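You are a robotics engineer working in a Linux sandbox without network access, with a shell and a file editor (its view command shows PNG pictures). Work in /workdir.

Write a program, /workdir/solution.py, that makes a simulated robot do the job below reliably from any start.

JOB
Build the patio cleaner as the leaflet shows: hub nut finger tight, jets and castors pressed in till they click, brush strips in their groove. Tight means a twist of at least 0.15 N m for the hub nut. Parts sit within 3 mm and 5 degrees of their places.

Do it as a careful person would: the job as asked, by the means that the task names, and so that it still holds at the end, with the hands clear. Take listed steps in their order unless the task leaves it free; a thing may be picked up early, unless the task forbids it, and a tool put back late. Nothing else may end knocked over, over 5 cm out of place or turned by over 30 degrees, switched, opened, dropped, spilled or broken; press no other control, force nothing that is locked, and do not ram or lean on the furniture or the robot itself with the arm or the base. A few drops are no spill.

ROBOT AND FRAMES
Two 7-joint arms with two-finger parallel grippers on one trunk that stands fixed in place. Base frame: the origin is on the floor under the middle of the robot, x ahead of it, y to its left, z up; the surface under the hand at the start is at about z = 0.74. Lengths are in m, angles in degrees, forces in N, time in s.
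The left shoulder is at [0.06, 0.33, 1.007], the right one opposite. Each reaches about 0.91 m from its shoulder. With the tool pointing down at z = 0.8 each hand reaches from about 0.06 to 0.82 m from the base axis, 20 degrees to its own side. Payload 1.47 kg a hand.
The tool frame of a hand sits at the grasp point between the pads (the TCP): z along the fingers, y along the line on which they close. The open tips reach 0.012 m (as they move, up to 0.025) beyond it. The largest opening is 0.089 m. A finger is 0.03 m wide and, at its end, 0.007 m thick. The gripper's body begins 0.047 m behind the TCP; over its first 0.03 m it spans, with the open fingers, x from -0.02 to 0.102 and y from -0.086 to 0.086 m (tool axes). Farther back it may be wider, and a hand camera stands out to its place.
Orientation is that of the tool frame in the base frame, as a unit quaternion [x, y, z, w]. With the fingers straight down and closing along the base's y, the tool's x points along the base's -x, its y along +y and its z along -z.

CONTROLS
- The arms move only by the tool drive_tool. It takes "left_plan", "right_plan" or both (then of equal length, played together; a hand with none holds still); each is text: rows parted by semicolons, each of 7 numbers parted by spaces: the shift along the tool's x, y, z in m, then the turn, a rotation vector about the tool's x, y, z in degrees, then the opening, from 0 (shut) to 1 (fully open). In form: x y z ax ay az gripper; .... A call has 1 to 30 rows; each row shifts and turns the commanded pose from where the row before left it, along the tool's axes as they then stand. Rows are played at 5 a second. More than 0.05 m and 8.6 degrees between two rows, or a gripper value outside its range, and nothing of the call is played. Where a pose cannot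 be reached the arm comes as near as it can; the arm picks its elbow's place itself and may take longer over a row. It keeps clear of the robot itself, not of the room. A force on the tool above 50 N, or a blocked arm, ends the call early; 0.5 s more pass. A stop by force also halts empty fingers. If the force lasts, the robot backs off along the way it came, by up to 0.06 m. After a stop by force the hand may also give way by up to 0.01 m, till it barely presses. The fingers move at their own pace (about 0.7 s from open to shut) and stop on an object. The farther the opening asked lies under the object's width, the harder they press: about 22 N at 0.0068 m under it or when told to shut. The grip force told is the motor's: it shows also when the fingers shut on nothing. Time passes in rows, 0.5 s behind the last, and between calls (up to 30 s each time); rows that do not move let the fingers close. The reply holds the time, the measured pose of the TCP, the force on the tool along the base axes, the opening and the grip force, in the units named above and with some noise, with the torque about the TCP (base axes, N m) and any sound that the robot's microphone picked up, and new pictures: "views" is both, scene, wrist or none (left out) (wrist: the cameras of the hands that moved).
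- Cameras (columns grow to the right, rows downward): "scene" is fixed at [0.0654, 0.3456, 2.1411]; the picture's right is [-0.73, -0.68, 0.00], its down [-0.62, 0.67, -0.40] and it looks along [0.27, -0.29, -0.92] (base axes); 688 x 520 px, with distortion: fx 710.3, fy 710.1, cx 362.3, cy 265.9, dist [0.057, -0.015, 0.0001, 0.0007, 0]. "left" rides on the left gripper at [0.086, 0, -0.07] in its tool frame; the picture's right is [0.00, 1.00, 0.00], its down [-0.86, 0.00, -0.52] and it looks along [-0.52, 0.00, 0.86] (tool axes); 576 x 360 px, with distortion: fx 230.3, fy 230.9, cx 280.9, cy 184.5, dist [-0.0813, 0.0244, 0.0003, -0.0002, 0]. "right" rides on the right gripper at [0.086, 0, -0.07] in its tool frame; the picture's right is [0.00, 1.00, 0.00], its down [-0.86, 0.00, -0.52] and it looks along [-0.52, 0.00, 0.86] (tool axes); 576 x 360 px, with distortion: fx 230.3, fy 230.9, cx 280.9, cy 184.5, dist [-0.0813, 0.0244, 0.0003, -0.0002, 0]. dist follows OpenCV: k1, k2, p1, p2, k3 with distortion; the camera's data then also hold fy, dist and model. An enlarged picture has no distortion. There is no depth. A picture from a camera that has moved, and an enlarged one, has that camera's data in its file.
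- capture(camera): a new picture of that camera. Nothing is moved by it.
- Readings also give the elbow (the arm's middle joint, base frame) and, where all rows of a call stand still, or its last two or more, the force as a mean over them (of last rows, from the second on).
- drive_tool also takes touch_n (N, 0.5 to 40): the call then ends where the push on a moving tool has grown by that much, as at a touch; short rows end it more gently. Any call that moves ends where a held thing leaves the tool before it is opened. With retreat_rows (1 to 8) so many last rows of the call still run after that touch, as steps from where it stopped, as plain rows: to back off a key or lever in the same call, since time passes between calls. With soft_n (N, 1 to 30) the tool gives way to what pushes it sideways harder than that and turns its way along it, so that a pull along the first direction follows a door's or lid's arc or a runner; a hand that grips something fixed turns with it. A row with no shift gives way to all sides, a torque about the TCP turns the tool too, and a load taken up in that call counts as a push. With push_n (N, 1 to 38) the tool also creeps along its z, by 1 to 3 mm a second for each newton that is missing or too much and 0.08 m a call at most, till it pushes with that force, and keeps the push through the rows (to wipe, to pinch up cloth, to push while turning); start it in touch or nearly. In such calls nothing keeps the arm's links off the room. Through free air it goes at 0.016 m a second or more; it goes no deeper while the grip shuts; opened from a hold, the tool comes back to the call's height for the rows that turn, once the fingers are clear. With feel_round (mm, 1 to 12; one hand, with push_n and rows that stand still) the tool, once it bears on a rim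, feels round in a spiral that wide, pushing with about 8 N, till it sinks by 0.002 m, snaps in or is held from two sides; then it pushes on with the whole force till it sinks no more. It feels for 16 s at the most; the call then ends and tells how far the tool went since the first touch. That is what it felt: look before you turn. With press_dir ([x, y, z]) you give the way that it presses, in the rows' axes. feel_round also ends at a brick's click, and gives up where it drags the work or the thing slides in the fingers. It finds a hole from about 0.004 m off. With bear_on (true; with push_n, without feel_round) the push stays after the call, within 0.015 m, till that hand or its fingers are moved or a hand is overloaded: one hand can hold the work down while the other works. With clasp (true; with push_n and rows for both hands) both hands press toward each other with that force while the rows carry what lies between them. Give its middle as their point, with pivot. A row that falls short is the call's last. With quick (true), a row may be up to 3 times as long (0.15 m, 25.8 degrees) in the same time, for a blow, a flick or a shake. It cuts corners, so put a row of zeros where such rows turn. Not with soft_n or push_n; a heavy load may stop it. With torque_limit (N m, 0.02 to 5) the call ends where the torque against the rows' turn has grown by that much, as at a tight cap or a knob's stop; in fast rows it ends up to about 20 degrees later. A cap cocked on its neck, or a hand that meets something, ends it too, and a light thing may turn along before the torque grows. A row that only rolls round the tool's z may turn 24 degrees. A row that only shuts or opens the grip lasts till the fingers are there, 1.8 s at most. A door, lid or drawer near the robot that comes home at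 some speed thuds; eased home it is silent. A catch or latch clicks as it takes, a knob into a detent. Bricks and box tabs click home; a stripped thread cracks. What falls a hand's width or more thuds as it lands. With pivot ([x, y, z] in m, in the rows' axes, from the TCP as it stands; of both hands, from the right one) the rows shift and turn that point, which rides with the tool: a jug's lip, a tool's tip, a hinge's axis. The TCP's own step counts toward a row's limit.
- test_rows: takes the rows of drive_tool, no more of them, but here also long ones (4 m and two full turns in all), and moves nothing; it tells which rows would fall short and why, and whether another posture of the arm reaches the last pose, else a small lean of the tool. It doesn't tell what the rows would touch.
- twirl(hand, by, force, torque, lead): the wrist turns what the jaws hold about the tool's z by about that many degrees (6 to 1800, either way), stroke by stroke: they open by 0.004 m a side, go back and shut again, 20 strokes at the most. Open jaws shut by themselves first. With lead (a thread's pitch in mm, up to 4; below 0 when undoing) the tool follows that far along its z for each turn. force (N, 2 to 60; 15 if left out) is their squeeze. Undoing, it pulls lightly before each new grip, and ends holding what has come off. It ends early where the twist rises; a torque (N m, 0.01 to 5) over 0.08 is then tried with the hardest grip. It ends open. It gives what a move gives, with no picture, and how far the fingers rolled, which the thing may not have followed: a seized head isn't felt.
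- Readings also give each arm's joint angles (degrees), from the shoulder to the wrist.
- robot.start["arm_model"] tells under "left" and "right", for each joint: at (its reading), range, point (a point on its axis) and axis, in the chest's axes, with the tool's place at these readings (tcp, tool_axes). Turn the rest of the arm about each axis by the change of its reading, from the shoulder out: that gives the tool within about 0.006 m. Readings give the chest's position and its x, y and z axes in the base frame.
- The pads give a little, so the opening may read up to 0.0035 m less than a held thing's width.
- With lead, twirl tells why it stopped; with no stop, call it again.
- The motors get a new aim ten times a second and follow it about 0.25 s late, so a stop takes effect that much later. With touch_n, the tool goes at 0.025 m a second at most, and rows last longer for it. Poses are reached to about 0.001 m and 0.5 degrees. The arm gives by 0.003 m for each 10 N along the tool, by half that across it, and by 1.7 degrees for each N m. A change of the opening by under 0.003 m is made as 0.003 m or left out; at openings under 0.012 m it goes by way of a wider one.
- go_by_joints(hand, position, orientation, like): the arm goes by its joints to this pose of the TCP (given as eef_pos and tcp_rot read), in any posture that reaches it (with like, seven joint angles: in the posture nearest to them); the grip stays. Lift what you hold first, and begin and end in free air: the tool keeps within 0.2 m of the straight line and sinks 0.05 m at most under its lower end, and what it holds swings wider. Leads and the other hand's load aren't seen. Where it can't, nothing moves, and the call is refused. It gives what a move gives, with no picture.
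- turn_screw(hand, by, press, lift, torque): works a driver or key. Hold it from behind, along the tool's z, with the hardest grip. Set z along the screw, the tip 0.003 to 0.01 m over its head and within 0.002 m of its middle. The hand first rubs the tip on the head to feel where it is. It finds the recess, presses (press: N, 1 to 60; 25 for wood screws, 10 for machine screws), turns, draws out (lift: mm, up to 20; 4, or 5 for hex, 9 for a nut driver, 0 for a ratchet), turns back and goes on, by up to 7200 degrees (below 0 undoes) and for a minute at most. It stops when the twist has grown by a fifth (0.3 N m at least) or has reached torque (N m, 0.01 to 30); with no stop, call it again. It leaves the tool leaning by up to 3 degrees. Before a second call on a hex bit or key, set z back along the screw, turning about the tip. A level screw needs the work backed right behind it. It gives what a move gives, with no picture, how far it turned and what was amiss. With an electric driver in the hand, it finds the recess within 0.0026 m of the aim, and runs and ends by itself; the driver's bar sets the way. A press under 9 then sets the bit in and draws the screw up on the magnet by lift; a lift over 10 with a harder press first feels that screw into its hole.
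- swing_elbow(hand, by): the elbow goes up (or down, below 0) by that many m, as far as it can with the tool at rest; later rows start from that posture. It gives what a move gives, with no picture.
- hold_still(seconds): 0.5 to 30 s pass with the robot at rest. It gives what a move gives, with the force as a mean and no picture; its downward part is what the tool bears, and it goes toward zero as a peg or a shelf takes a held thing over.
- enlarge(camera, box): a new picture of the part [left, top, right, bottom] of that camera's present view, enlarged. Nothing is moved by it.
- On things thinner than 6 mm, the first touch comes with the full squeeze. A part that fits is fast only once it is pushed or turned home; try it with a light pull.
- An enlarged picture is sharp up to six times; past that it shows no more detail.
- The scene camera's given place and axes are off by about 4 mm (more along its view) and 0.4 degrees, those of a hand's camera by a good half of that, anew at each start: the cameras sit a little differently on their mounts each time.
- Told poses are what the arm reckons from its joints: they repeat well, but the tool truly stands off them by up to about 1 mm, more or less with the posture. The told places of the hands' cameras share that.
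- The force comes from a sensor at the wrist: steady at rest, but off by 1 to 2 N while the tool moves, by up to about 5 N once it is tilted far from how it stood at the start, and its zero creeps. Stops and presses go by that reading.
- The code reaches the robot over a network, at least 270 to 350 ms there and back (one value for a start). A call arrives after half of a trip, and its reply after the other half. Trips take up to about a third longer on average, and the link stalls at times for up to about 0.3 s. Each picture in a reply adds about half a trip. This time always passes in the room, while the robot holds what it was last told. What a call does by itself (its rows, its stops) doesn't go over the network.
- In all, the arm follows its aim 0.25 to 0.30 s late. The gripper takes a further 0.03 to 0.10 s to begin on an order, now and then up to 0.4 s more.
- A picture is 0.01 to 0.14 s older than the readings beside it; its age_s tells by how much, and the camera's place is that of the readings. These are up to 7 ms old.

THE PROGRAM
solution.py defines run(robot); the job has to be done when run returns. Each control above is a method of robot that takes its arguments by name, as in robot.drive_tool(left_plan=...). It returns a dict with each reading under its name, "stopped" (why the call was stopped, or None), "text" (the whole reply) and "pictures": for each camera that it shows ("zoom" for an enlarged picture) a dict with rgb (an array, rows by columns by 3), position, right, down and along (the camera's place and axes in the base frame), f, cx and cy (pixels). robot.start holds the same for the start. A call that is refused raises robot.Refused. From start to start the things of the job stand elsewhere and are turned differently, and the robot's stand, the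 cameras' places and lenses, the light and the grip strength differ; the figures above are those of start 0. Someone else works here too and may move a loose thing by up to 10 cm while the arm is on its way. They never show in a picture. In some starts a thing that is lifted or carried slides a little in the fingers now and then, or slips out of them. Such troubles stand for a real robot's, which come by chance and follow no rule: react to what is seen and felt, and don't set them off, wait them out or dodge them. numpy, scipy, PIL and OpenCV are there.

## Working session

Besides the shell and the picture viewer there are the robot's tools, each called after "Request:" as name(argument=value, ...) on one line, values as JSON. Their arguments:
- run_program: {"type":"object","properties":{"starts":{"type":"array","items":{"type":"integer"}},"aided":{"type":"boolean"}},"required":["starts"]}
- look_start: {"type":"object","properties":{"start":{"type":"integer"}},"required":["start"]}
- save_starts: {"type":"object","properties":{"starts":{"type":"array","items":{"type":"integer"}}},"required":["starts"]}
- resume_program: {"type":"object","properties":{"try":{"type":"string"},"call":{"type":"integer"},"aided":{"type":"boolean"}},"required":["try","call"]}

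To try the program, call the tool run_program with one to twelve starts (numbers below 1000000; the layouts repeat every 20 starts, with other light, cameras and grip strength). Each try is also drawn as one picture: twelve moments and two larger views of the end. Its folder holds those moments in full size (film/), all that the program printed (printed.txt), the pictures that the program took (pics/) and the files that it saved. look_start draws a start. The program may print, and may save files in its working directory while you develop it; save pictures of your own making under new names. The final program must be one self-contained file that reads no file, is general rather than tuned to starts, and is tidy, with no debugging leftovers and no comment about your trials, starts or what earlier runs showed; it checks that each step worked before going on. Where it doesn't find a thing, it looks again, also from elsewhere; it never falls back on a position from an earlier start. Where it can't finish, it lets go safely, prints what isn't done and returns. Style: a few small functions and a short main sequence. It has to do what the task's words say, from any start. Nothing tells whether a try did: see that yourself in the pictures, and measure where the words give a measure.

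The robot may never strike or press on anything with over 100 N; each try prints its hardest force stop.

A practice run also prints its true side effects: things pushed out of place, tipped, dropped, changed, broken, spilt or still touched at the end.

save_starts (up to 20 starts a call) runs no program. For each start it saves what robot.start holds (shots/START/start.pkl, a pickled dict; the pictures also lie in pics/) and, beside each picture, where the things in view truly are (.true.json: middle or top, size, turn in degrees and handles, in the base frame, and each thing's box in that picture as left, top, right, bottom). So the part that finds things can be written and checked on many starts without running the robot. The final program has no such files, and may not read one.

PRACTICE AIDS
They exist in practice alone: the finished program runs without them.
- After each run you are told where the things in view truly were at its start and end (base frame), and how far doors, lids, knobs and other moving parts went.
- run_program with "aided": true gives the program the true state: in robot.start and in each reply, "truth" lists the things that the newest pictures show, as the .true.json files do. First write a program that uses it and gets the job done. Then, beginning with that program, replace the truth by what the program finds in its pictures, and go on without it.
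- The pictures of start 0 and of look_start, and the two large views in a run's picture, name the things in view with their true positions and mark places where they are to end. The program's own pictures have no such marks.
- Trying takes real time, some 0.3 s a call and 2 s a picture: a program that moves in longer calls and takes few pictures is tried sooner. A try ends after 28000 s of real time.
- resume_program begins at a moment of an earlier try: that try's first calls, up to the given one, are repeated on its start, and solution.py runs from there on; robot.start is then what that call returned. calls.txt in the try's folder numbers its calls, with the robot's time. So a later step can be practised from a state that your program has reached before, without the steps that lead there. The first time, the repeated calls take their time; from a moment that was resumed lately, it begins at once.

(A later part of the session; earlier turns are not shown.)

```bash
cd /workdir; cat src/c_sight.py
```

```text
# ---------------------------------------------------------------- fitting shapes to pictures

MOUNT = frame(origin=(85.7, 0, -69.9)) @ turn('y', -31.15) @ turn('z', 90)
TRIALS = np.random.default_rng(0).normal(size=(100, 6)).repeat(2, 0) * np.tile([[1], [-1]], (100, 1))


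def ramp(values, low, high):
    return np.clip((values - low) / (high - low), 0, 1)


class Picture:
    """An enlarged picture of a hand's camera, with the poses of that camera and of the tool."""

    def __init__(self, data, mount=MOUNT, grey=None):
        axes = Rotation.from_matrix(np.array([data['right'], data['down'], data['along']]).T).as_matrix()
        self.tool = frame(axes, 1000 * np.array(data['position'])) @ inverse(MOUNT)
        self.camera = self.tool @ mount
        self.eye = self.camera[:3, 3]
        self.focal, self.centre = data['f'], np.array([data['cx'], data['cy']])
        sharp, soft = (cv2.GaussianBlur(data['rgb'].astype(np.float32), (0, 0), blur) + 12 for blur in (1, 5))
        self.slope = [cv2.Sobel(sharp, -1, dx, 1 - dx) / 8 / soft for dx in (1, 0)]
        self.log = np.log(sharp)
        red, light, blue = np.moveaxis(self.log - (np.log(140) if grey is None else grey), -1, 0).astype(np.float32)
        red, blue = red - light, blue - light
        plain = ramp(red, -0.22, -0.1) * ramp(red, 0.4, 0.25) * ramp(blue, -0.35, -0.2) * ramp(blue, 0.2, 0.1)
        self.density = self.focal / (self.eye[2] - BOARD)
        lighter = light - cv2.blur(light, (int(50 * self.density),) * 2)
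        glare = ramp(sharp[..., :2].min(-1), 250, 262)
        self.colours = {'red': ramp(red, 0.3, 0.55), 'teal': ramp(red, -0.15, -0.3), 'dark': -light,
                        'blue': ramp(blue, 0.12, 0.25) * ramp(red, -0.4, -0.28),
                        'brass': np.maximum(ramp(blue, -0.25, -0.42), 0.7 * glare),
                        'black': plain * ramp(light, -0.45, -0.8),
                        'grey': plain * ramp(np.minimum(lighter, light + 0.6), -0.05, -0.2),
                        'white': plain * ramp(lighter, 0.08, 0.25)}

    def from_tool(self):
        """The same picture with the tool's frame in place of the base's."""
        other = copy.copy(self)
        other.camera = inverse(self.tool) @ self.camera
        other.eye = other.camera[:3, 3]
        return other

    def project(self, points, camera=None):
        local = apply(inverse(self.camera if camera is None else camera), points)
        return self.focal / local[..., 2:] * local[..., :2] + self.centre

    def onto(self, pixels, height):
        """Where the rays through these pixels reach a height."""
        rays = (np.asarray(pixels) - self.centre) / self.focal @ self.camera[:3, :2].T + self.camera[:3, 2]
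        return self.eye + rays * (height - self.eye[2]) / rays[..., 2:]

    def shows(self, points):
        pixels = self.project(points)
        return np.all((pixels > 2) & (pixels < np.array(self.log.shape[1::-1]) - 3), -1)

    def read(self, image, points):
        """The values of an image of this picture's size at rows of points in the room."""
        return cv2.remap(image, self.project(points).astype(np.float32), None, cv2.INTER_LINEAR)

    def blot(self, points, names):
        """Clears these colours where the points of a known thing cover the picture."""
        pixels = self.project(points[self.shows(points)]).round().astype(int)
        covered = np.zeros(self.log.shape[:2], np.uint8)
        covered[pixels[:, 1], pixels[:, 0]] = 1
        covered = cv2.dilate(covered, np.ones((int(4 * self.density) | 1,) * 2))
        for name in names:
            self.colours[name][covered > 0] = 0

    def contrast(self, pixels, normals):
        """How clear an edge (0 to 1) runs across each normal at its row of pixels."""
        across, down = (cv2.remap(slope, pixels.astype(np.float32), None, cv2.INTER_LINEAR) for slope in self.slope)
        nx, ny = normals[:, 0, None, None], normals[:, 1, None, None]
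        strength = np.maximum(length(across * nx + down * ny) - 0.7 * length(across * ny - down * nx), 0)
        return strength / (strength + 0.04)


def probe_edges(picture, shape, pose, offsets):
    """For each edge point: how a change of pose shifts it sideways, and the contrast at sideways offsets."""
    points, directions = shape.edges(apply(inverse(pose), picture.eye))
    points, directions = apply(pose, points), directions @ pose[:3, :3].T
    inside = picture.shows(points)
    if not inside.any():
        return np.zeros((1, 6)), np.zeros((1, len(offsets)))
    points, directions, pixels = points[inside], directions[inside], picture.project(points[inside])
    across = unit(np.cross(directions, points - picture.eye))
    normals = unit(picture.project(points + 0.1 * directions) - pixels)[:, ::-1] * [1, -1]
    strides = normals * ((picture.project(points + across) - pixels) * normals).sum(1, keepdims=True)
    return (np.c_[across, np.radians(np.cross(points - pose[:3, 3], across))],
            picture.contrast(pixels[:, None] + strides[:, None] * offsets[:, None], normals))


def probe_all(pictures, shape, pose, offsets):
    return map(np.vstack, zip(*[probe_edges(picture, shape, pose, offsets) for picture in pictures]))


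def snap(pictures, shape, pose, span):
    """The pose, shifted by up to the span each way to where most edges agree."""
    slopes, clear = probe_all(pictures, shape, pose, np.linspace(-2, 2, 97) * span)
    steps = np.mgrid[-24:25:4, -24:25:4, -24:25:4].reshape(3, -1).T
    columns = np.rint(48 + steps @ slopes[:, :3].T).astype(int)
    agreement = ndimage.maximum_filter1d(clear, 3, 1)[np.arange(len(clear)), columns].mean(1)
    return shift(*steps[np.argmax(agreement - 0.001 * length(steps))] * span / 24) @ pose


def fit(pictures, shape, guess, doubt, span=0, reaches=(1.5, 1.5, 0.8, 0.5, 0.4)):
    """Moves a pose till the shape's edges lie on the pictures' edges; gives it and how clear those are.

    The doubt about the guess is (mm, degrees), or six such figures for the base's axes.
    """
    pose = snap(pictures, shape, guess, span) if span else guess
    stiffness = 1 / np.repeat(doubt, 6 // len(doubt)) ** 2
    for reach in reaches:
        offsets = np.linspace(-2, 2, 33) * reach
        slopes, clear = probe_all(pictures, shape, pose, offsets)
        clear *= (clear == ndimage.maximum_filter1d(clear, 3, 1)) * np.exp(-0.5 * (offsets / reach) ** 2)
        gaps, clear, noise, step = offsets[clear.argmax(1)], clear.max(1), 0.1 + 0.3 * reach, np.zeros(6)
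        for tolerance in (4 * noise, 2 * noise, noise, noise):
            weights = clear / (1 + ((gaps - slopes @ step) / tolerance) ** 2) * 60 * len(pictures) / len(gaps) / noise ** 2
            step = np.linalg.solve(slopes.T * weights @ slopes + np.diag(stiffness),
                                   slopes.T @ (weights * gaps) - stiffness * difference(guess, pose))
        pose = stepped(pose, step)
    return pose, shape.gain * clear.mean()


def colour_match(picture, shape, pose, steps, stride=1):
    """For each step from a pose: how much painted face shows its colour, and how much is in view."""
    eye = apply(inverse(pose), picture.eye - steps[:, :3].mean(0))
    match, area, turns = np.zeros(len(steps)), np.full(len(steps), 1e-9), np.radians(steps[:, 3:])
    for colour, points, normals in shape.paints:
        seen = np.flatnonzero(((eye - points) * normals).sum(1) > 0)[::stride]
        seen = seen[shape.seen(points[seen], eye)]
        if len(seen):
            arms, normals, toward = (v[seen] @ pose[:3, :3].T for v in (points, normals, unit(eye - points)))
            weights = np.maximum((normals * toward).sum(1) + turns @ np.cross(normals, toward).T, 0)
            swings = (turns @ np.cross(np.eye(3)[:, None], arms).reshape(3, -1)).reshape(len(steps), -1, 3)
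            moved = pose[:3, 3] + steps[:, None, :3] + arms + swings
            match += (weights * picture.read(picture.colours[colour], moved)).sum(1)
            area += weights.sum(1)
    return match, area


def settle(pictures, shape, guess, doubt):
    """Moves a pose by trial till the shape's paint covers most of its colours in the pictures."""
    pose, doubt = guess, np.repeat(doubt, 6 // len(doubt))
    for size in (1, 0.8, 0.6, 0.4, 0.3, 0.2):
        steps = TRIALS * doubt * size
        match, area = np.sum([colour_match(picture, shape, pose, steps) for picture in pictures], 0)
        gain = (match - 0.45 * area) / area.mean() - 0.01 * (((difference(guess, pose) + steps) / doubt) ** 2).sum(1)
        pose = stepped(pose, steps[np.argsort(gain)[-12:]].mean(0))
    return pose


def judge(pictures, shape, guess, doubt, **options):
    """Like fit, but rated by edges, by colours and by how much of the shape is in the pictures."""
    pose, clear = fit(pictures, shape, guess, doubt, **options)
    match, area = np.sum([colour_match(p, shape, pose, np.zeros((1, 6))) for p in pictures], 0)
    shown = np.mean([picture.shows(apply(pose, shape.cloud[::9])) for picture in pictures])
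    return pose, clear * ramp(match[0] / area[0], -0.2, 0.75) * np.sqrt(shown)


def best_of(results):
    return max(results, key=lambda result: result[1], default=(None, 0))
```

```bash
cd /workdir; cat src/d_world.py
```

```text
# ---------------------------------------------------------------- the workplace

def block(low, high, pitch):
    """Points on the top and the walls of a box."""
    axes = [np.linspace(a, b, 2 + int((b - a) / pitch)) for a, b in zip(low, high)]
    points = np.array(list(itertools.product(*axes)))
    return points[np.any(points == high, 1) | np.any(points[:, :2] == low[:2], 1)]


LYING, LONG = {'jet': 93, 'castor': 90}, ('bar', 'strip')


def stances(kind):
    """The ways a part can rest on a level surface, each with a well-coloured spot of it over the origin."""
    if kind == 'strip':
        spot, turns = (0, 0, 15), [(yaw, roll) for yaw in range(0, 360, 10) for roll in (0, 90, -90)]
    elif kind == 'bar':
        spot, turns = (83, 0, 15), [(yaw, 0) for yaw in range(0, 360, 3)]
    elif kind in ('jet', 'castor'):
        spot, turns = (0, 0, 8), [(0, 0), (0, 180)] + [(yaw, roll) for yaw in range(0, 360, 24) for roll in (LYING[kind], 125)]
    else:
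        spot, turns = (0, 0, 5), [(0, 0)] + [(yaw, 35) for yaw in range(0, 360, 45)]
    poses = [turn('z', yaw) @ turn('x', roll) @ shift(*np.negative(spot)) for yaw, roll in turns]
    return [shift(0, 0, -apply(pose, SHAPES[kind].cloud)[:, 2].min()) @ pose for pose in poses]


STANCES = {kind: stances(kind) for kind in ('jet', 'strip', 'castor', 'bar', 'bearing', 'nut', 'sleeve')}
COUNTS = {'bearing': 1, 'sleeve': 1, 'bar': 1, 'nut': 1, 'jet': 2, 'castor': 4, 'strip': 4}
GUESSES = {'bearing': 4, 'sleeve': 2, 'bar': 2, 'nut': 2, 'jet': 5, 'castor': 16, 'strip': 4}
SEATS = {'bearing': [shift(0, 0, 10)], 'sleeve': [shift(0, 0, 20.2)], 'bar': [shift(0, 0, 30.4) @ turn('z', 90)],
         'nut': [shift(0, 0, 47.2)], 'castor': [lug @ shift(0, 0, 42) for lug in LUGS],
         'strip': [turn('z', angle) @ shift(0, 111, 34) for angle in range(0, 360, 90)]}
BASKET = block((74, -620, 0), (400, -404, 85), 4.5)
FIXTURES = np.vstack([block((60, -339, 8), (96, -147, 17), 3), block((-16, -277, 8), (19, -188, 12), 3),
                      BASKET[length(np.maximum(BASKET[:, :2] * (-1, 1) + (94, 424), 0)) < 21]])
LEAFLET = apply(turn('y', -63), block((0, -210, -1), (297, 210, 0), 4.5))
DECK_BODY = np.vstack([Piece(None, [(6, 91, 95), (30, 103, 119), (41.5, 103, 119)]).skin(3)[0],
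                       Piece(None, [(6, 0, 20), (14, 0, 20), (14.1, 0, 6), (58, 0, 5)]).skin(3)[0],
                       *[apply(lug, block((-17, -12, 26), (11, 12, 41.5), 3)) for lug in LUGS]])


class Part:
    def __init__(self, kind, pose, quality=1.0):
        self.kind, self.shape, self.pose, self.quality, self.tries = kind, SHAPES[kind], pose, quality, 0

    @property
    def place(self):
        return self.pose[:3, 3]

    @property
    def cloud(self):
        return apply(self.pose, self.shape.cloud)

    def overlaps(self, other):
        return np.mean(cKDTree(other.cloud).query(self.cloud[::3], distance_upper_bound=5)[0] < 4) > 0.3


class World:
    """What is known about the table: the board, the deck, the leaflet, the loose and the built-in parts."""

    def __init__(self, deck, leaflet):
        self.leaflet, self.loose, self.built, self.phantoms = leaflet, [], [], []
        self.lay_out(deck)

    def lay_out(self, deck):
        """Places the board and its racks round the deck as it was found."""
        self.board = self.deck = deck
        self.floor = self.ground(np.moveaxis(np.mgrid[:1100, -800:800, :1], 0, -1)[:, :, 0]).astype(np.float32)

    def ground(self, points):
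        x, y, _ = np.moveaxis(apply(inverse(self.board), points), -1, 0)
        in_deck = length(np.asarray(points)[..., :2] - self.deck[:2, 3]) < 95
        return np.where(in_deck, BOARD + 6, np.where((np.abs(x + 20) < 155) & (np.abs(y) < 360), BOARD, TABLE))

    def rested(self, part):
        """The pose nearest to a part's own in which it lies level on the ground."""
        axis, middle = part.pose[:3, 2], part.cloud.mean(0)
        tilt = min((0, LYING.get(part.kind, 90), 180), key=lambda tilt: abs(tilt - angle_between(axis, UP)))
        level = rotation(unit(swing(UP, axis)) * (tilt - angle_between(axis, UP)))
        pose = about(middle, level) @ part.pose
        return raised(pose, self.ground(middle) - apply(pose, part.shape.cloud)[:, 2].min())

    def is_open(self, points):
        """Whether points are over the table and not behind the leaflet or in the bin."""
        x, y, _ = apply(inverse(self.board), points).T
        behind, beside, _ = apply(inverse(self.leaflet), points).T
        return (x > -215) & (np.abs(y) < 560) & ((x < 80) | (y > -404)) & ((behind < 0) | (np.abs(beside) > 210))

    def fixed_points(self):
        return np.vstack([apply(self.board, FIXTURES), apply(self.leaflet, LEAFLET), apply(self.deck, DECK_BODY),
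                          *[apply(self.deck, part.cloud) for part in self.built]])

    def obstacles(self):
        return np.vstack([self.fixed_points(), *[part.cloud for part in self.loose]])

    def free_seats(self, kind):
        """The poses, in the deck's frame, that still lack a part of this kind."""
        seats = SEATS.get(kind) or [bar.pose @ socket for bar in self.built if bar.kind == 'bar' for socket in SOCKETS]
        taken = [part.place for part in self.built if part.kind == kind]
        return [seat for seat in seats if all(length(place - seat[:3, 3]) > 60 for place in taken)]

    def nearest_seat(self, kind, place):
        return min(self.free_seats(kind), key=lambda seat: length((self.deck @ seat)[:3, 3] - place))

    def add(self, parts):
        """Notes loose parts; of those that claim the same room, or are too many, the clearest stay."""
        known, self.loose = self.loose, []
        parts = [part for part in parts if not any(other.kind == part.kind and other.overlaps(part) for other in self.phantoms)]
        for part in sorted(known + parts, key=lambda part: -part.quality):
            if (sum(other.kind == part.kind for other in self.loose + self.built) < COUNTS[part.kind]
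                    and not any(part.overlaps(other) or other.overlaps(part) for other in self.loose)):
                self.loose.append(part)


def spin_fit(pictures, shape, guess, yaws):
    """Fits a level thing that may have been turned by about one of these angles."""
    pose, _ = best_of(fit(pictures, shape, guess @ turn('z', yaw), (2, 2, 1, 0.1, 0.1, 2), reaches=(2, 1)) for yaw in yaws)
    return fit(pictures, shape, pose, (2, 2, 1, 0.1, 0.1, 2))


def find_deck(picture, yaw=0):
    """The deck, which shows as a plain disc on the teal board, and how clear it is."""
    places = np.moveaxis(np.mgrid[250:800:4, -320:320:4, BOARD + 25:BOARD + 26], 0, -1)[:, :, 0]
    radius = np.hypot(*np.mgrid[-160:161:4, -160:161:4])
    around, within = (radius > 125) & (radius < 160), radius < 105
    teal = picture.read(picture.log[..., 1] - picture.log[..., 0], places)
    x, y, _ = places.reshape(-1, 3)[cv2.filter2D(teal, -1, around / around.sum() - within / within.sum()).argmax()]
    guess, _ = fit([picture], DECK, shift(x, y, BOARD), (8, 8, 3, 0.1, 0.1, 1), span=12)
    pose, clear = spin_fit([picture], DECK, guess @ turn('z', yaw), range(-42, 45, 3))
    return shift(*pose[:2, 3], BOARD) @ turn('z', azimuth(pose[:3, 0])), clear


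def find_leaflet(picture, deck):
    """The middle of the leaflet's foot, found from the two dark drawings in its lowest row."""
    disc, halo = (np.vstack([face(0, 1, 0).circle(r, 0, 7)[0] for r in radii]) for radii in ((12, 24), (42,)))
    marks = [apply(turn('y', -63), np.vstack([mark + (50, side, 0) for side in (100, -101)])) for mark in (disc, halo)]
    feet = np.mgrid[140:320:3, -140:140:4, 0:1].reshape(3, -1).T + (*deck[:2, 3], TABLE)
    results = []
    for yaw in range(-18, 19, 2):
        inner, outer = (feet[:, None] + apply(turn('z', yaw), mark) for mark in marks)
        dark = [picture.read(picture.colours['dark'], points).mean(1) for points in (inner, outer)]
        contrast = (dark[0] - dark[1]) * picture.shows(outer).all(1)
        results.append((shift(*feet[contrast.argmax()]) @ turn('z', yaw), contrast.max()))
    return best_of(results)


def calibrate(pictures, deck):
    """The camera's true place on the hand, the deck's pose and the colour of its floor, from several views."""
    poses = [fit([picture], DECK, deck, (6, 1), span=9)[0] for picture in pictures]
    marks, floor = DECK.cloud[::len(DECK.cloud) // 12], DECK.pieces[0].skin(10)[0][None]
    doubt = np.array([3, 3, 3, 0.4, 0.4, 0.4, 50, 50, 0.3, 0.05, 0.05, 20])

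    def misses(x):
        pixels = [picture.project(apply(deck @ nudge(x[6:]), marks), picture.tool @ MOUNT @ nudge(x[:6]))
                  - picture.project(apply(pose, marks)) for picture, pose in zip(pictures, poses)]
        return np.r_[np.ravel(pixels) / 2, x / doubt]

    solved = least_squares(misses, np.zeros(12))
    grey = np.median([picture.read(picture.log, apply(pose, floor))[0] for picture, pose in zip(pictures, poses)], (0, 1))
    return MOUNT @ nudge(solved.x[:6]), grey, deck @ nudge(solved.x[6:])


def likely_places(picture, world, kind):
    """Places on the table, a few mm apart, that have the main colour of a kind, and how common it is round each."""
    pitch = round(4 * picture.density)
    nearby, common = (cv2.blur(picture.colours[SHAPES[kind].paints[0][0]], (size * pitch,) * 2)[::pitch, ::pitch] for size in (3, 13))
    places = picture.onto(pitch * np.argwhere(nearby > 0.1)[:, ::-1], BOARD + 10)
    places[:, 2] = world.ground(places)
    return places[world.is_open(places)], common[nearby > 0.1][world.is_open(places)]


def along_arc(angle):
    """The motion of a strip along its own curve."""
    return about((0, -111, 0), turn('z', angle))


def refine(pictures, world, kind, guess):
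    """The part that fits best near a guess; it lies level on the ground unless the pictures speak against that."""
    shape, slides = SHAPES[kind], range(-9, 10, 3) if kind == 'strip' else (0,)
    guess, _ = best_of(judge(pictures, shape, guess @ along_arc(angle), (2, 3), reaches=(2, 1)) for angle in slides)
    free = Part(kind, *judge(pictures, shape, guess, (2, 6), span=3))
    level = Part(kind, *judge(pictures, shape, world.rested(free), (2, 2, 0.3, 0.2, 0.2, 6), span=3))
    return level if level.quality > 0.92 * free.quality else free


def find_parts(pictures, world, kinds):
    """The loose parts of these kinds that all the pictures show."""
    found = []
    for picture in pictures:
        picture.blot(world.fixed_points(), ('brass', 'white', 'grey'))
        for part in world.built:
            picture.blot(apply(world.deck, part.cloud), picture.colours)
    for kind in kinds:
        shape, poses, (places, common) = SHAPES[kind], STANCES[kind], likely_places(pictures[0], world, kind)
        steps, stride = np.c_[places, 0 * places], 1 + len(shape.paints[0][1]) // 100
        if not len(places):
            continue
        match = np.array([np.divide(*np.sum([colour_match(p, shape, pose, steps, stride) for p in pictures], 0)) for pose in poses])
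        match -= common
        for _ in range(8):
            if match.max() < 0.22:
                break
            near = length(places - places[match.max(0).argmax()]) < 14
            local = match * near
            guesses = [shift(*places[local[i].argmax()]) @ poses[i] for i in np.argsort(-local.max(1))[:GUESSES[kind]]
                       if local[i].max() > 0.7 * local.max()]
            if kind == 'strip' or len(pictures) > 1:
                guesses = [settle(pictures, shape, guess, (4, 6)) for guess in guesses]
            pose, _ = best_of(judge(pictures, shape, guess, (3, 8), reaches=(2, 1.5, 0.8)) for guess in guesses)
            part = refine(pictures, world, kind, pose)
            if part.quality > 0.25:
                found.append(part)
            if part.quality > 0.35:
                for picture in pictures:
                    picture.blot(part.cloud, picture.colours)
                near |= length(places[:, None, :2] - part.cloud[::9, :2]).min(1) < 14
            match[:, near] = 0
    return found
```

```bash
cd /workdir; cat src/e_hand.py
```

```text
# ---------------------------------------------------------------- the hands

UPPER_ARM, FOREARM, WRIST_OFFSET, TOOL_LENGTH, FULL_OPENING = 297.7, 351.2, 76, 246.8, 89
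NOTHING = np.zeros((0, 3))


def downward(yaw):
    """The tool pointing down, with its camera toward this azimuth."""
    return turn('z', yaw) @ turn('x', 180)


def lean(pose):
    return swing(-UP, pose[:3, 2])


def heading(pose):
    """The yaw that a tool would have if it were set upright by the shortest way."""
    return np.degrees(np.arctan2(pose[..., 1, 0] + pose[..., 0, 1], pose[..., 0, 0] - pose[..., 1, 1]))


def fingertips(width):
    """How far the fingers reach beyond the TCP at an opening."""
    return np.sqrt(55 ** 2 - (width / 2 - 9) ** 2) - 30


def corner_angle(a, b, opposite):
    return np.arccos((a * a + b * b - opposite * opposite) / (2 * a * b))


class Hand:
    """One arm with its gripper and camera. The aim is the pose that it was last told to take."""

    def __init__(self, robot, side):
        self.robot, self.side, self.sign = robot, side, 1 if side == 'left' else -1
        self.shoulder = np.array([60, 330 * self.sign, 1007])
        self.rest = shift(250, 550 * self.sign, 1000) @ downward(50 * self.sign)
        self.lens, self.mount, self.grey = robot.start['pictures'][side], MOUNT, None
        self.load, self.clicked, self.setbacks = NOTHING, False, []
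        self.note(robot.start)
        self.aim, self.opening = self.pose, self.width

    def note(self, reply):
        self.reply, self.width = reply, 1000 * reply[self.side + '_grip_width']
        self.angles = np.array(reply[self.side + '_joint angles'])
        self.clicked |= 'heard: snap' in reply['text'] or 'heard: click' in reply['text']
        self.pose = frame(Rotation.from_quat(reply[self.side + '_tcp_rot']).as_matrix(),
                          1000 * np.array(reply[self.side + '_eef_pos']))

    def posture(self, poses):
        """The joint angles that reach poses with the elbow upright, and the wrist's place from the shoulder."""
        axis = poses[..., :3, 2]
        flange = poses[..., :3, 3] - self.shoulder - TOOL_LENGTH * axis
        hinge = unit(np.cross(flange, axis))
        for _ in range(5):
            wrist = flange + WRIST_OFFSET * np.cross(hinge, axis)
            span = np.clip(length(wrist), 60, UPPER_ARM + FOREARM - 1)
            bearing, polar = np.radians(azimuth(wrist)), np.arccos(unit(wrist)[..., 2])
            upper = polar - corner_angle(UPPER_ARM, span, FOREARM) - 0.177
            lower = polar + corner_angle(FOREARM, span, UPPER_ARM) + 0.223
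            forearm = np.stack([np.sin(lower) * np.cos(bearing), np.sin(lower) * np.sin(bearing), np.cos(lower)], -1)
            hinge = unit(np.cross(forearm, axis))
        twist, bend, roll = (np.arctan2((np.cross(a, b) * pivot).sum(-1), (a * b).sum(-1)) for a, b, pivot in (
            (np.cross(UP, forearm), hinge, forearm), (forearm, axis, hinge), (hinge, -poses[..., :3, 1], axis)))
        angles = np.stack([bearing, upper, 0 * upper, lower - upper, twist, bend, roll], -1)
        return np.degrees(angles) * np.resize([-self.sign, 1], 7), wrist

    def effort(self, poses):
        """How awkward poses are for the arm; infinite where they are out of its safe reach."""
        angles, wrist = self.posture(poses)
        twist, bend, roll = np.abs(np.moveaxis(angles, -1, 0)[4:])
        slant = angle_between(poses[..., :3, 2], -UP)
        margins = np.array([(638 - length(wrist)) / 40, (length(wrist) - 150) / 40, (wrist[..., 0] - 80) / 50,
                            (120 - twist) / 50, (bend - 12) / 10, (155 - roll) / 30, (73 - slant) / 5])
        effort = (slant / 25) ** 2 + slant / 30 + (roll / 90) ** 2 + 4 * (np.maximum(1 - margins, 0) ** 2).sum(0)
        for pose in self.setbacks:
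            effort += 8 * np.all(np.abs(poses - pose)[..., :2, :] < (0.3, 0.3, 0.3, 12), (-2, -1))
        return np.where(margins.min(0) > 0, effort, np.inf)

    def winding(self, pose, angles):
        """A pose's heading, counted on past half a turn where these joint angles have wound the wrist so far."""
        bearing = azimuth(pose[:3, 3] - TOOL_LENGTH * pose[:3, 2] - self.shoulder)
        rough = bearing + self.sign * (angles[4] * np.cos(np.radians(angles[5])) + angles[6])
        return rough + wrap(heading(pose) - rough)

    def route(self, goals, stride=45, angle=8.3):
        """Poses in small steps from the aim through the goals, by ways that the wrist has room for."""
        poses, yaw = [self.aim], self.winding(self.aim, self.angles)
        for goal in goals:
            start, roll = poses[-1], wrap(heading(goal) - yaw)
            if abs(roll) > 20:
                roll = self.winding(goal, self.posture(goal)[0]) - yaw
            a, b, path = lean(start), lean(goal), goal[:3, 3] - start[:3, 3]
            midway = (a + b) / 2 * (a @ b > 0)
            tilt = 2 * max(length(a - midway), length(b - midway))
            for share in np.linspace(0, 1, 2 + int(max(length(path) / stride, (tilt + abs(roll)) / angle)))[1:]:
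                leaning = midway + abs(2 * share - 1) * ((a if share < 0.5 else b) - midway)
                poses.append(nudge(np.r_[start[:3, 3] + share * path, leaning]) @ downward(yaw + share * roll))
            yaw += roll
        return poses[1:]

    def plan(self, poses):
        steps = [difference(np.eye(4), inverse(a) @ b) for a, b in zip([self.aim, *poses], poses)]
        rows = [(*step[:3] / 1000, *step[3:], self.opening / FULL_OPENING) for step in steps]
        return {self.side + '_plan': '; '.join(' '.join(f'{value:.5f}' for value in row) for row in rows)}

    def can_reach(self, *goals):
        poses = self.route(goals, 600, 45)
        return len(poses) <= 30 and 'fall short' not in self.robot.test_rows(**self.plan(poses))['text']

    def drive(self, poses, **options):
        """Goes through the poses; tells whether it got to the last."""
        for first in range(0, len(poses), 30):
            self.note(self.robot.drive_tool(**self.plan(poses[first:first + 30]), **options))
            self.aim = poses[first:first + 30][-1]
            if self.reply['stopped'] or 'push_n' in options or 'out of reach' in self.reply['text']:
                self.aim = self.pose
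                return False
        return True

    def move(self, *goals, stride=45, **options):
        return self.drive(self.route(goals, stride), **options)

    def catch_up(self):
        """Waits till the arm has caught up with its aim."""
        for _ in range(4):
            if length(difference(self.aim, self.pose)) < 2 or not self.drive([self.aim] * 2):
                break

    def call(self, control, **arguments):
        self.note(control(hand=self.side, **arguments))
        self.aim = self.pose

    def unwind(self, pose):
        """Goes by the joints to a pose high over the table, in the upright posture."""
        with contextlib.suppress(self.robot.Refused):
            self.call(self.robot.go_by_joints, position=list(pose[:3, 3] / 1000), like=list(self.posture(pose)[0]),
                      orientation=list(Rotation.from_matrix(pose[:3, :3]).as_quat()))

    def grip(self, opening):
        if self.opening != min(opening, FULL_OPENING):
            self.opening = min(opening, FULL_OPENING)
            self.drive([self.aim])

    def holds(self, width):
        return self.opening == 0 and abs(self.width - width) < 3.5

    def push(self, force, seconds, **options):
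        """Presses down; a hard push is aimed a little inward, because the arm gives outward under it."""
        way = -UP - 0.2 * (force > 10) * unit((self.aim[:3, 3] - self.shoulder) * (1, 1, 0))
        self.drive([self.aim] * round(5 * seconds), push_n=force, press_dir=list(unit(way) @ self.aim[:3, :3]), **options)

    def picture(self, points):
        """An enlarged picture of the room that these points span."""
        local = apply(inverse(self.aim @ self.mount), points)
        lens, size = self.lens, np.array(self.lens['rgb'].shape[1::-1])
        matrix = np.array([[lens['f'], 0, lens['cx']], [0, lens['fy'], lens['cy']], [0, 0, 1]])
        rays = np.c_[np.clip(local[:, :2] / np.maximum(local[:, 2:], 1), -1.4, 1.4), np.ones(len(local))]
        pixels = cv2.projectPoints(rays, np.zeros(3), np.zeros(3), matrix, np.array(lens['dist']))[0][:, 0]
        half = size / 2 * np.clip(np.max(np.ptp(pixels, axis=0) / size), 1 / 5, 1)
        middle = np.clip((pixels.min(0) + pixels.max(0)) / 2, half, size - half)
        reply = self.robot.enlarge(camera=self.side, box=[round(v) for v in np.r_[middle - half, middle + half]])
        picture = Picture(reply['pictures']['zoom'], self.mount, self.grey)
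        self.aim = picture.tool
        return picture
```

```bash
cd /workdir; cat src/f_plan.py
```

```text
# ---------------------------------------------------------------- room for the hand

def hull(low, high, pitch):
    return np.vstack([block(low, high, pitch), -block(np.negative(high), np.negative(low), pitch)])


def gripper_skin(opening, width):
    """Points on the gripper, and on the room that its fingers sweep as they shut to a width."""
    tip, inner, outer = fingertips(width), width / 2, opening / 2
    half = np.vstack([hull((-15, inner, tip - 15), (15, outer + 7, tip), 4),
                      hull((-15, inner, tip - 42), (15, outer + 13, tip - 15), 9),
                      hull((-26, 4, -80), (26, outer + 45, tip - 42), 12), hull((-58, 6, -150), (44, 51, -72), 18),
                      hull((38, 5, -112), (118, 24, -52), 12), hull((-72, 14, -330), (72, 72, -145), 36)])
    half = np.unique(half.round(2), axis=0)
    return np.vstack([half, half * (1, -1, 1)])


def loaded_skin(hand):
    return np.vstack([gripper_skin(hand.width, hand.width), hand.load])


class Room:
    """The heights of everything on the table, grown sideways by several margins."""
    COSTS = {1: np.inf, 2: 5, 4: 1.5, 8: 0.5}

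    def __init__(self, world):
        points, heights = world.obstacles(), world.floor.copy()
        np.maximum.at(heights.ravel(), self.cells(points), points[:, 2].astype(np.float32))
        heights = cv2.morphologyEx(heights, cv2.MORPH_CLOSE, np.ones((5, 5)))
        discs = [cv2.getStructuringElement(cv2.MORPH_ELLIPSE, (2 * margin + 1,) * 2) for margin in self.COSTS]
        self.heights = [cv2.dilate(heights, disc).ravel() for disc in discs]

    @staticmethod
    def cells(points):
        x, y = np.rint(points[..., 0]).clip(0, 1099), np.rint(points[..., 1] + 800).clip(0, 1599)
        return (1600 * x + y).astype(int)

    def tightness(self, poses, skin, lift=1.3):
        """A cost for each pose that grows as the skin nears things sideways; infinite where it meets them."""
        points = np.einsum('nij,mj->nmi', poses[:, :3, :3], skin, optimize=True) + poses[:, None, :3, 3]
        cells, lowest = self.cells(points), points[..., 2] - lift
        return np.sum([np.where((heights[cells] > lowest).any(1), cost, 0)
                       for heights, cost in zip(self.heights, self.COSTS.values())], 0)

    def burden(self, hand, poses, skin, lift=1.3):
        """The effort and the tightness of poses together."""
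        costs = hand.effort(poses).ravel()
        for chunk in np.array_split(np.flatnonzero(costs < np.inf), 1 + len(costs) // 300):
            costs[chunk] += self.tightness(poses.reshape(-1, 4, 4)[chunk], skin, lift)
        return costs.reshape(poses.shape[:-2])

    def hides(self, target, offsets):
        """Whether something stands in the line of sight from these offsets to the target."""
        rays = target + unit(offsets)[:, None] * np.arange(30, 150, 4)[:, None]
        return (self.heights[-1][self.cells(rays)] > rays[..., 2]).any(1)


def way_to(hand, room, goal):
    """A route up, across and down to a pose, no higher than it has to be."""
    skin = loaded_skin(hand)
    for height in range(860, 1100, 20):
        corners = [raised(pose, max(height - pose[2, 3], 0)) for pose in (hand.aim, goal)]
        across = hand.route(corners, 20)[len(hand.route(corners[:1], 20)) - 1:]
        if not room.tightness(np.array(across), skin, 12).any():
            break
    return hand.route([*corners, goal]) + [goal] * 2


def travel(hand, world, goal):
    """Goes to a pose, once more from a fresh posture if the arm gets tangled; tells whether it got there."""
    room = Room(world)
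    for _ in range(2):
        if hand.drive(way_to(hand, room, goal)) and np.abs(hand.angles - hand.posture(goal)[0])[4:].max() < 90:
            if hand.reply[hand.side + '_elbow'][2] < 1.15:
                hand.note(hand.robot.swing_elbow(hand=hand.side, by=0.3))
            hand.catch_up()
            return True
        hand.move(raised(hand.aim, max(0, 930 - hand.aim[2, 3])))
        outward = (hand.aim[:3, 3] - hand.shoulder) * (1, 1, 0)
        hand.unwind(shift(*hand.shoulder + 400 * unit(outward)) @ downward(azimuth(outward)))
    hand.setbacks.append(goal)
    return False


def view_pose(target, offset, yaw):
    """The tool's pose that has its camera at an offset from the target, and the target clear of the fingers."""
    sight = apply(downward(yaw) @ turn('y', -18), UP)
    return shift(*target + offset) @ rotation(swing(sight, -offset)) @ downward(yaw) @ shift(*-MOUNT[:3, 3])


def go_to_view(hand, world, target, offset, yaws, dislike=lambda offsets: 0):
    """Takes the camera to an offset from the target, or as near to that as the arm and the room allow."""
    detours = np.mgrid[-240:241:60, -240:241:60, :1].reshape(3, -1).T
    offsets = offset + np.repeat(detours[length(detours) < 260], len(yaws), 0)
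    poses = np.array([view_pose(target, eye, yaw) for eye, yaw in zip(offsets, itertools.cycle(yaws))])
    costs = (length(offsets - offset) / 15 + np.abs(wrap(heading(poses) - heading(hand.aim))) / 90
             + Room(world).burden(hand, poses, loaded_skin(hand), 25) + dislike(offsets))
    if costs.min() < np.inf:
        travel(hand, world, poses[costs.argmin()])


def middle_of(points):
    return (points.min(0) + points.max(0)) / 2


def one_view(hand, world, points, offset, yaws=range(-135, 136, 45)):
    go_to_view(hand, world, middle_of(points), offset, yaws)
    return hand.picture(points)


def two_views(hand, world, *subjects):
    """For each subject (some points), two close pictures from well apart, with a free sight of the first."""
    target, room, views = middle_of(subjects[0]), Room(world), []

    def dislike(offsets):
        return 15 * (room.hides(target, offsets) + sum(length(target + offsets - view[0].eye) < 110 for view in views))

    for side in np.array([75, -75]) * (1 if hand.aim[1, 3] > target[1] else -1):
        go_to_view(hand, world, target, np.array([0, side, 200]), range(-135, 136, 45), dislike)
        views.append([hand.picture(points) for points in subjects])
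    return list(zip(*views))


# ---------------------------------------------------------------- ways to hold and to place a part

# For each kind: the height and width at which it is gripped; how far over its seat it meets the deck, and is let go.
GRIPPED = {'bearing': (5, 32), 'sleeve': (5, 22.2), 'bar': (7, 29.2), 'nut': (6, 28.2),
           'jet': (7, 17.8), 'castor': (11, 25.6), 'strip': (21, 7.6)}
ENTRY = {'bearing': (48, 5), 'sleeve': (38, 2), 'bar': (28, 2), 'nut': (11, 8.8),
         'jet': (10.3, 4.5), 'castor': (14.5, 4), 'strip': (7.3, 0)}
Way = collections.namedtuple('Way', 'cost hand start end width opening to_seat')


def release_poses(world, kind):
    spins = range(0, 360, {'strip': 360, 'bar': 180}.get(kind, 15))
    poses = [world.deck @ seat @ turn('z', spin) for seat in world.free_seats(kind) for spin in spins]
    return raised(np.reshape(poses, (-1, 4, 4)), ENTRY[kind][1])


def pinches(part):
    """Kinds of grip, the best first: the width, and frames in the part whose y axis the fingers close along."""
    height, width = GRIPPED[part.kind]
    up, (bottom, top) = part.pose[2, :3], np.percentile(part.shape.cloud[:, 2], (0, 100))
    endwise = top - bottom, [shift(0, 0, (top + bottom) / 2) @ turn('x', roll) for roll in (90, -90)]
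    if part.kind in LONG:
        across = [along_arc(angle) @ shift(0, 0, height) @ turn('z', yaw)
                  for angle in ((0, -10, 10, -20, 20) if part.kind == 'strip' else (0,)) for yaw in (0, 180)]
        return [(width, across), endwise]
    spins = [turn('z', azimuth(up) + yaw) for yaw in range(0, 360, 15)]
    stem = [(9.5, [shift(0, 0, bottom + 4) @ spin for spin in spins])] if part.kind in LYING else []
    return [(width, [shift(0, 0, height) @ spin for spin in spins]), endwise, *stem]


def grasp_poses(part, width, frames):
    """Tool poses that pinch the part at these frames, and a cost for each that grows with the risk of a slip."""
    steepest = 30 if part.kind in LONG or part.pose[2, 2] > 0.95 else 70
    pads = list(itertools.product((0, -5, 5, -10, 10), (8, 5.5, 3)))
    offsets = np.array([shift(side, 0, depth - fingertips(width)) for side, depth in pads])
    askew = np.abs([(part.pose @ pinch)[2, 1] for pinch in frames])
    poses, costs = [], []
    for pinch, slope in zip(frames, askew):
        _, across, _, middle = (part.pose @ pinch)[:3].T
        if slope < min(askew.min() + 0.3, 0.75):
            along = unit(across * across[2] - UP)
            for slant in range(-steepest, steepest + 1, 10):
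                poses.extend(frame(np.c_[np.cross(across, along), across, along], middle) @ turn('y', slant) @ offsets)
                costs.extend(abs(pinch[0, 3]) / 20 + 4 * slope + (side / 8) ** 2 + (8 - depth) / 4 for side, depth in pads)
    return np.reshape(poses, (-1, 4, 4)), np.array(costs)


def transfers(hand, room, part, targets, extra=None):
    """A few easy ways for a hand to take a part to one of the seats, or to one of the places with an extra cost."""
    ways = []
    for rank, (width, frames) in enumerate(pinches(part)[:1 if extra is None else 3]):
        starts, risks = grasp_poses(part, width, frames)
        for play in (10, 6.5, 3.5):
            if len(ways) >= 6 or not len(starts):
                break
            costs = risks + 2 * rank + (10 - play) / 2 + room.burden(hand, starts, gripper_skin(width + play, width))
            best = np.argsort(costs)[:min(300, np.sum(costs < np.inf))]
            ends = (targets[None] @ (inverse(part.pose) @ starts[best])[:, None]).reshape(-1, 4, 4)
            totals = (costs[best, None] + hand.effort(ends).reshape(-1, len(targets)) + (0 if extra is None else extra)).ravel()
            order = np.argsort(totals)[:min(8000, np.sum(totals < np.inf))]
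            for first in range(0, len(order), 400):
                chunk = order[first:first + 400]
                totals[chunk] += room.tightness(ends[chunk], gripper_skin(width + 8, width))
                ways += [Way(totals[i], hand, starts[best[i // len(targets)]], ends[i], width, width + play, extra is None)
                         for i in chunk[np.argsort(totals[chunk])][:60:10] if totals[i] < np.inf]
                if len(ways) >= 6:
                    break
    return ways


def onward_costs(hands, world, kind, poses):
    """How hard it would be to take a part to a seat from each of these poses, which differ in place and yaw."""
    part, room, seats = Part(kind, poses[0]), Room(world), release_poses(world, kind)
    width, frames = pinches(part)[0]
    starts, risks = grasp_poses(part, width, frames)
    grips = inverse(part.pose) @ starts[np.argsort(risks.round(2), kind='stable')[:30]]
    costs, skin = np.full(len(poses), 30.0), gripper_skin(width + 10, width)
    for hand in hands:
        for grip, finish in zip(grips, room.burden(hand, seats[None] @ grips[:, None], skin).min(1, initial=np.inf)):
            if finish < 20:
                costs = np.minimum(costs, finish + room.burden(hand, poses @ grip, skin))
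    return costs


def free_spots(world, part):
    """Level places on the table with room for a part, and a cost for each."""
    spots = apply(world.board, np.mgrid[-150:111:37, -450:451:45, :1].reshape(3, -1).T)
    middle = part.cloud.mean(0)
    radius = length(part.cloud - middle).max()
    gaps = cKDTree(world.obstacles()[:, :2]).query(spots[:, :2])[0] - radius
    level = np.ptp([world.ground(spots + corner) for corner in around(0, radius + 5, radius + 5)], axis=0) == 0
    costs = (np.maximum(50 - gaps, 0) / 10 + length(spots - (middle + world.deck[:3, 3]) / 2) / 150
             + 20 * ~level + 99 * (gaps < 8))
    spots[:, 2] = world.ground(spots)
    best = np.argsort(costs)[:30]
    return spots[best], costs[best]


def lay_downs(hands, world, part):
    """Poses from which a part, once let go, comes to lie handily for a new grip, and a cost for each."""
    def tilted(angle, drop=0):
        pose = turn('x', angle) @ turn('z', 90 - azimuth(part.pose[2, :3]))
        cloud = apply(pose, part.shape.cloud)
        return shift(*-cloud.mean(0)[:2], 0.5 + drop - cloud[:, 2].min()) @ pose

    home = LYING.get(part.kind, 0)
    off = angle_between(part.pose[:3, 2], UP) - home
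    releases = [(tilted(home), 0), (tilted(home + off), abs(off) / 4)]
    releases += [(tilted(home + np.copysign(angle, off), drop), angle / 10 + drop / 2)
                 for angle in (25, 35) for drop in (0, 5, 10) if angle < abs(off)]
    spots, costs = free_spots(world, part)
    places = np.array([shift(*spot) @ turn('z', yaw) for spot in spots for yaw in range(0, 360, 30)])
    costs = np.repeat(costs, 12) + onward_costs(hands, world, part.kind, places @ tilted(home))
    best = np.argsort(costs)[:480 // len(releases)]
    return (np.vstack([places[best] @ pose for pose, _ in releases]),
            np.concatenate([costs[best] + cost for _, cost in releases]))
```

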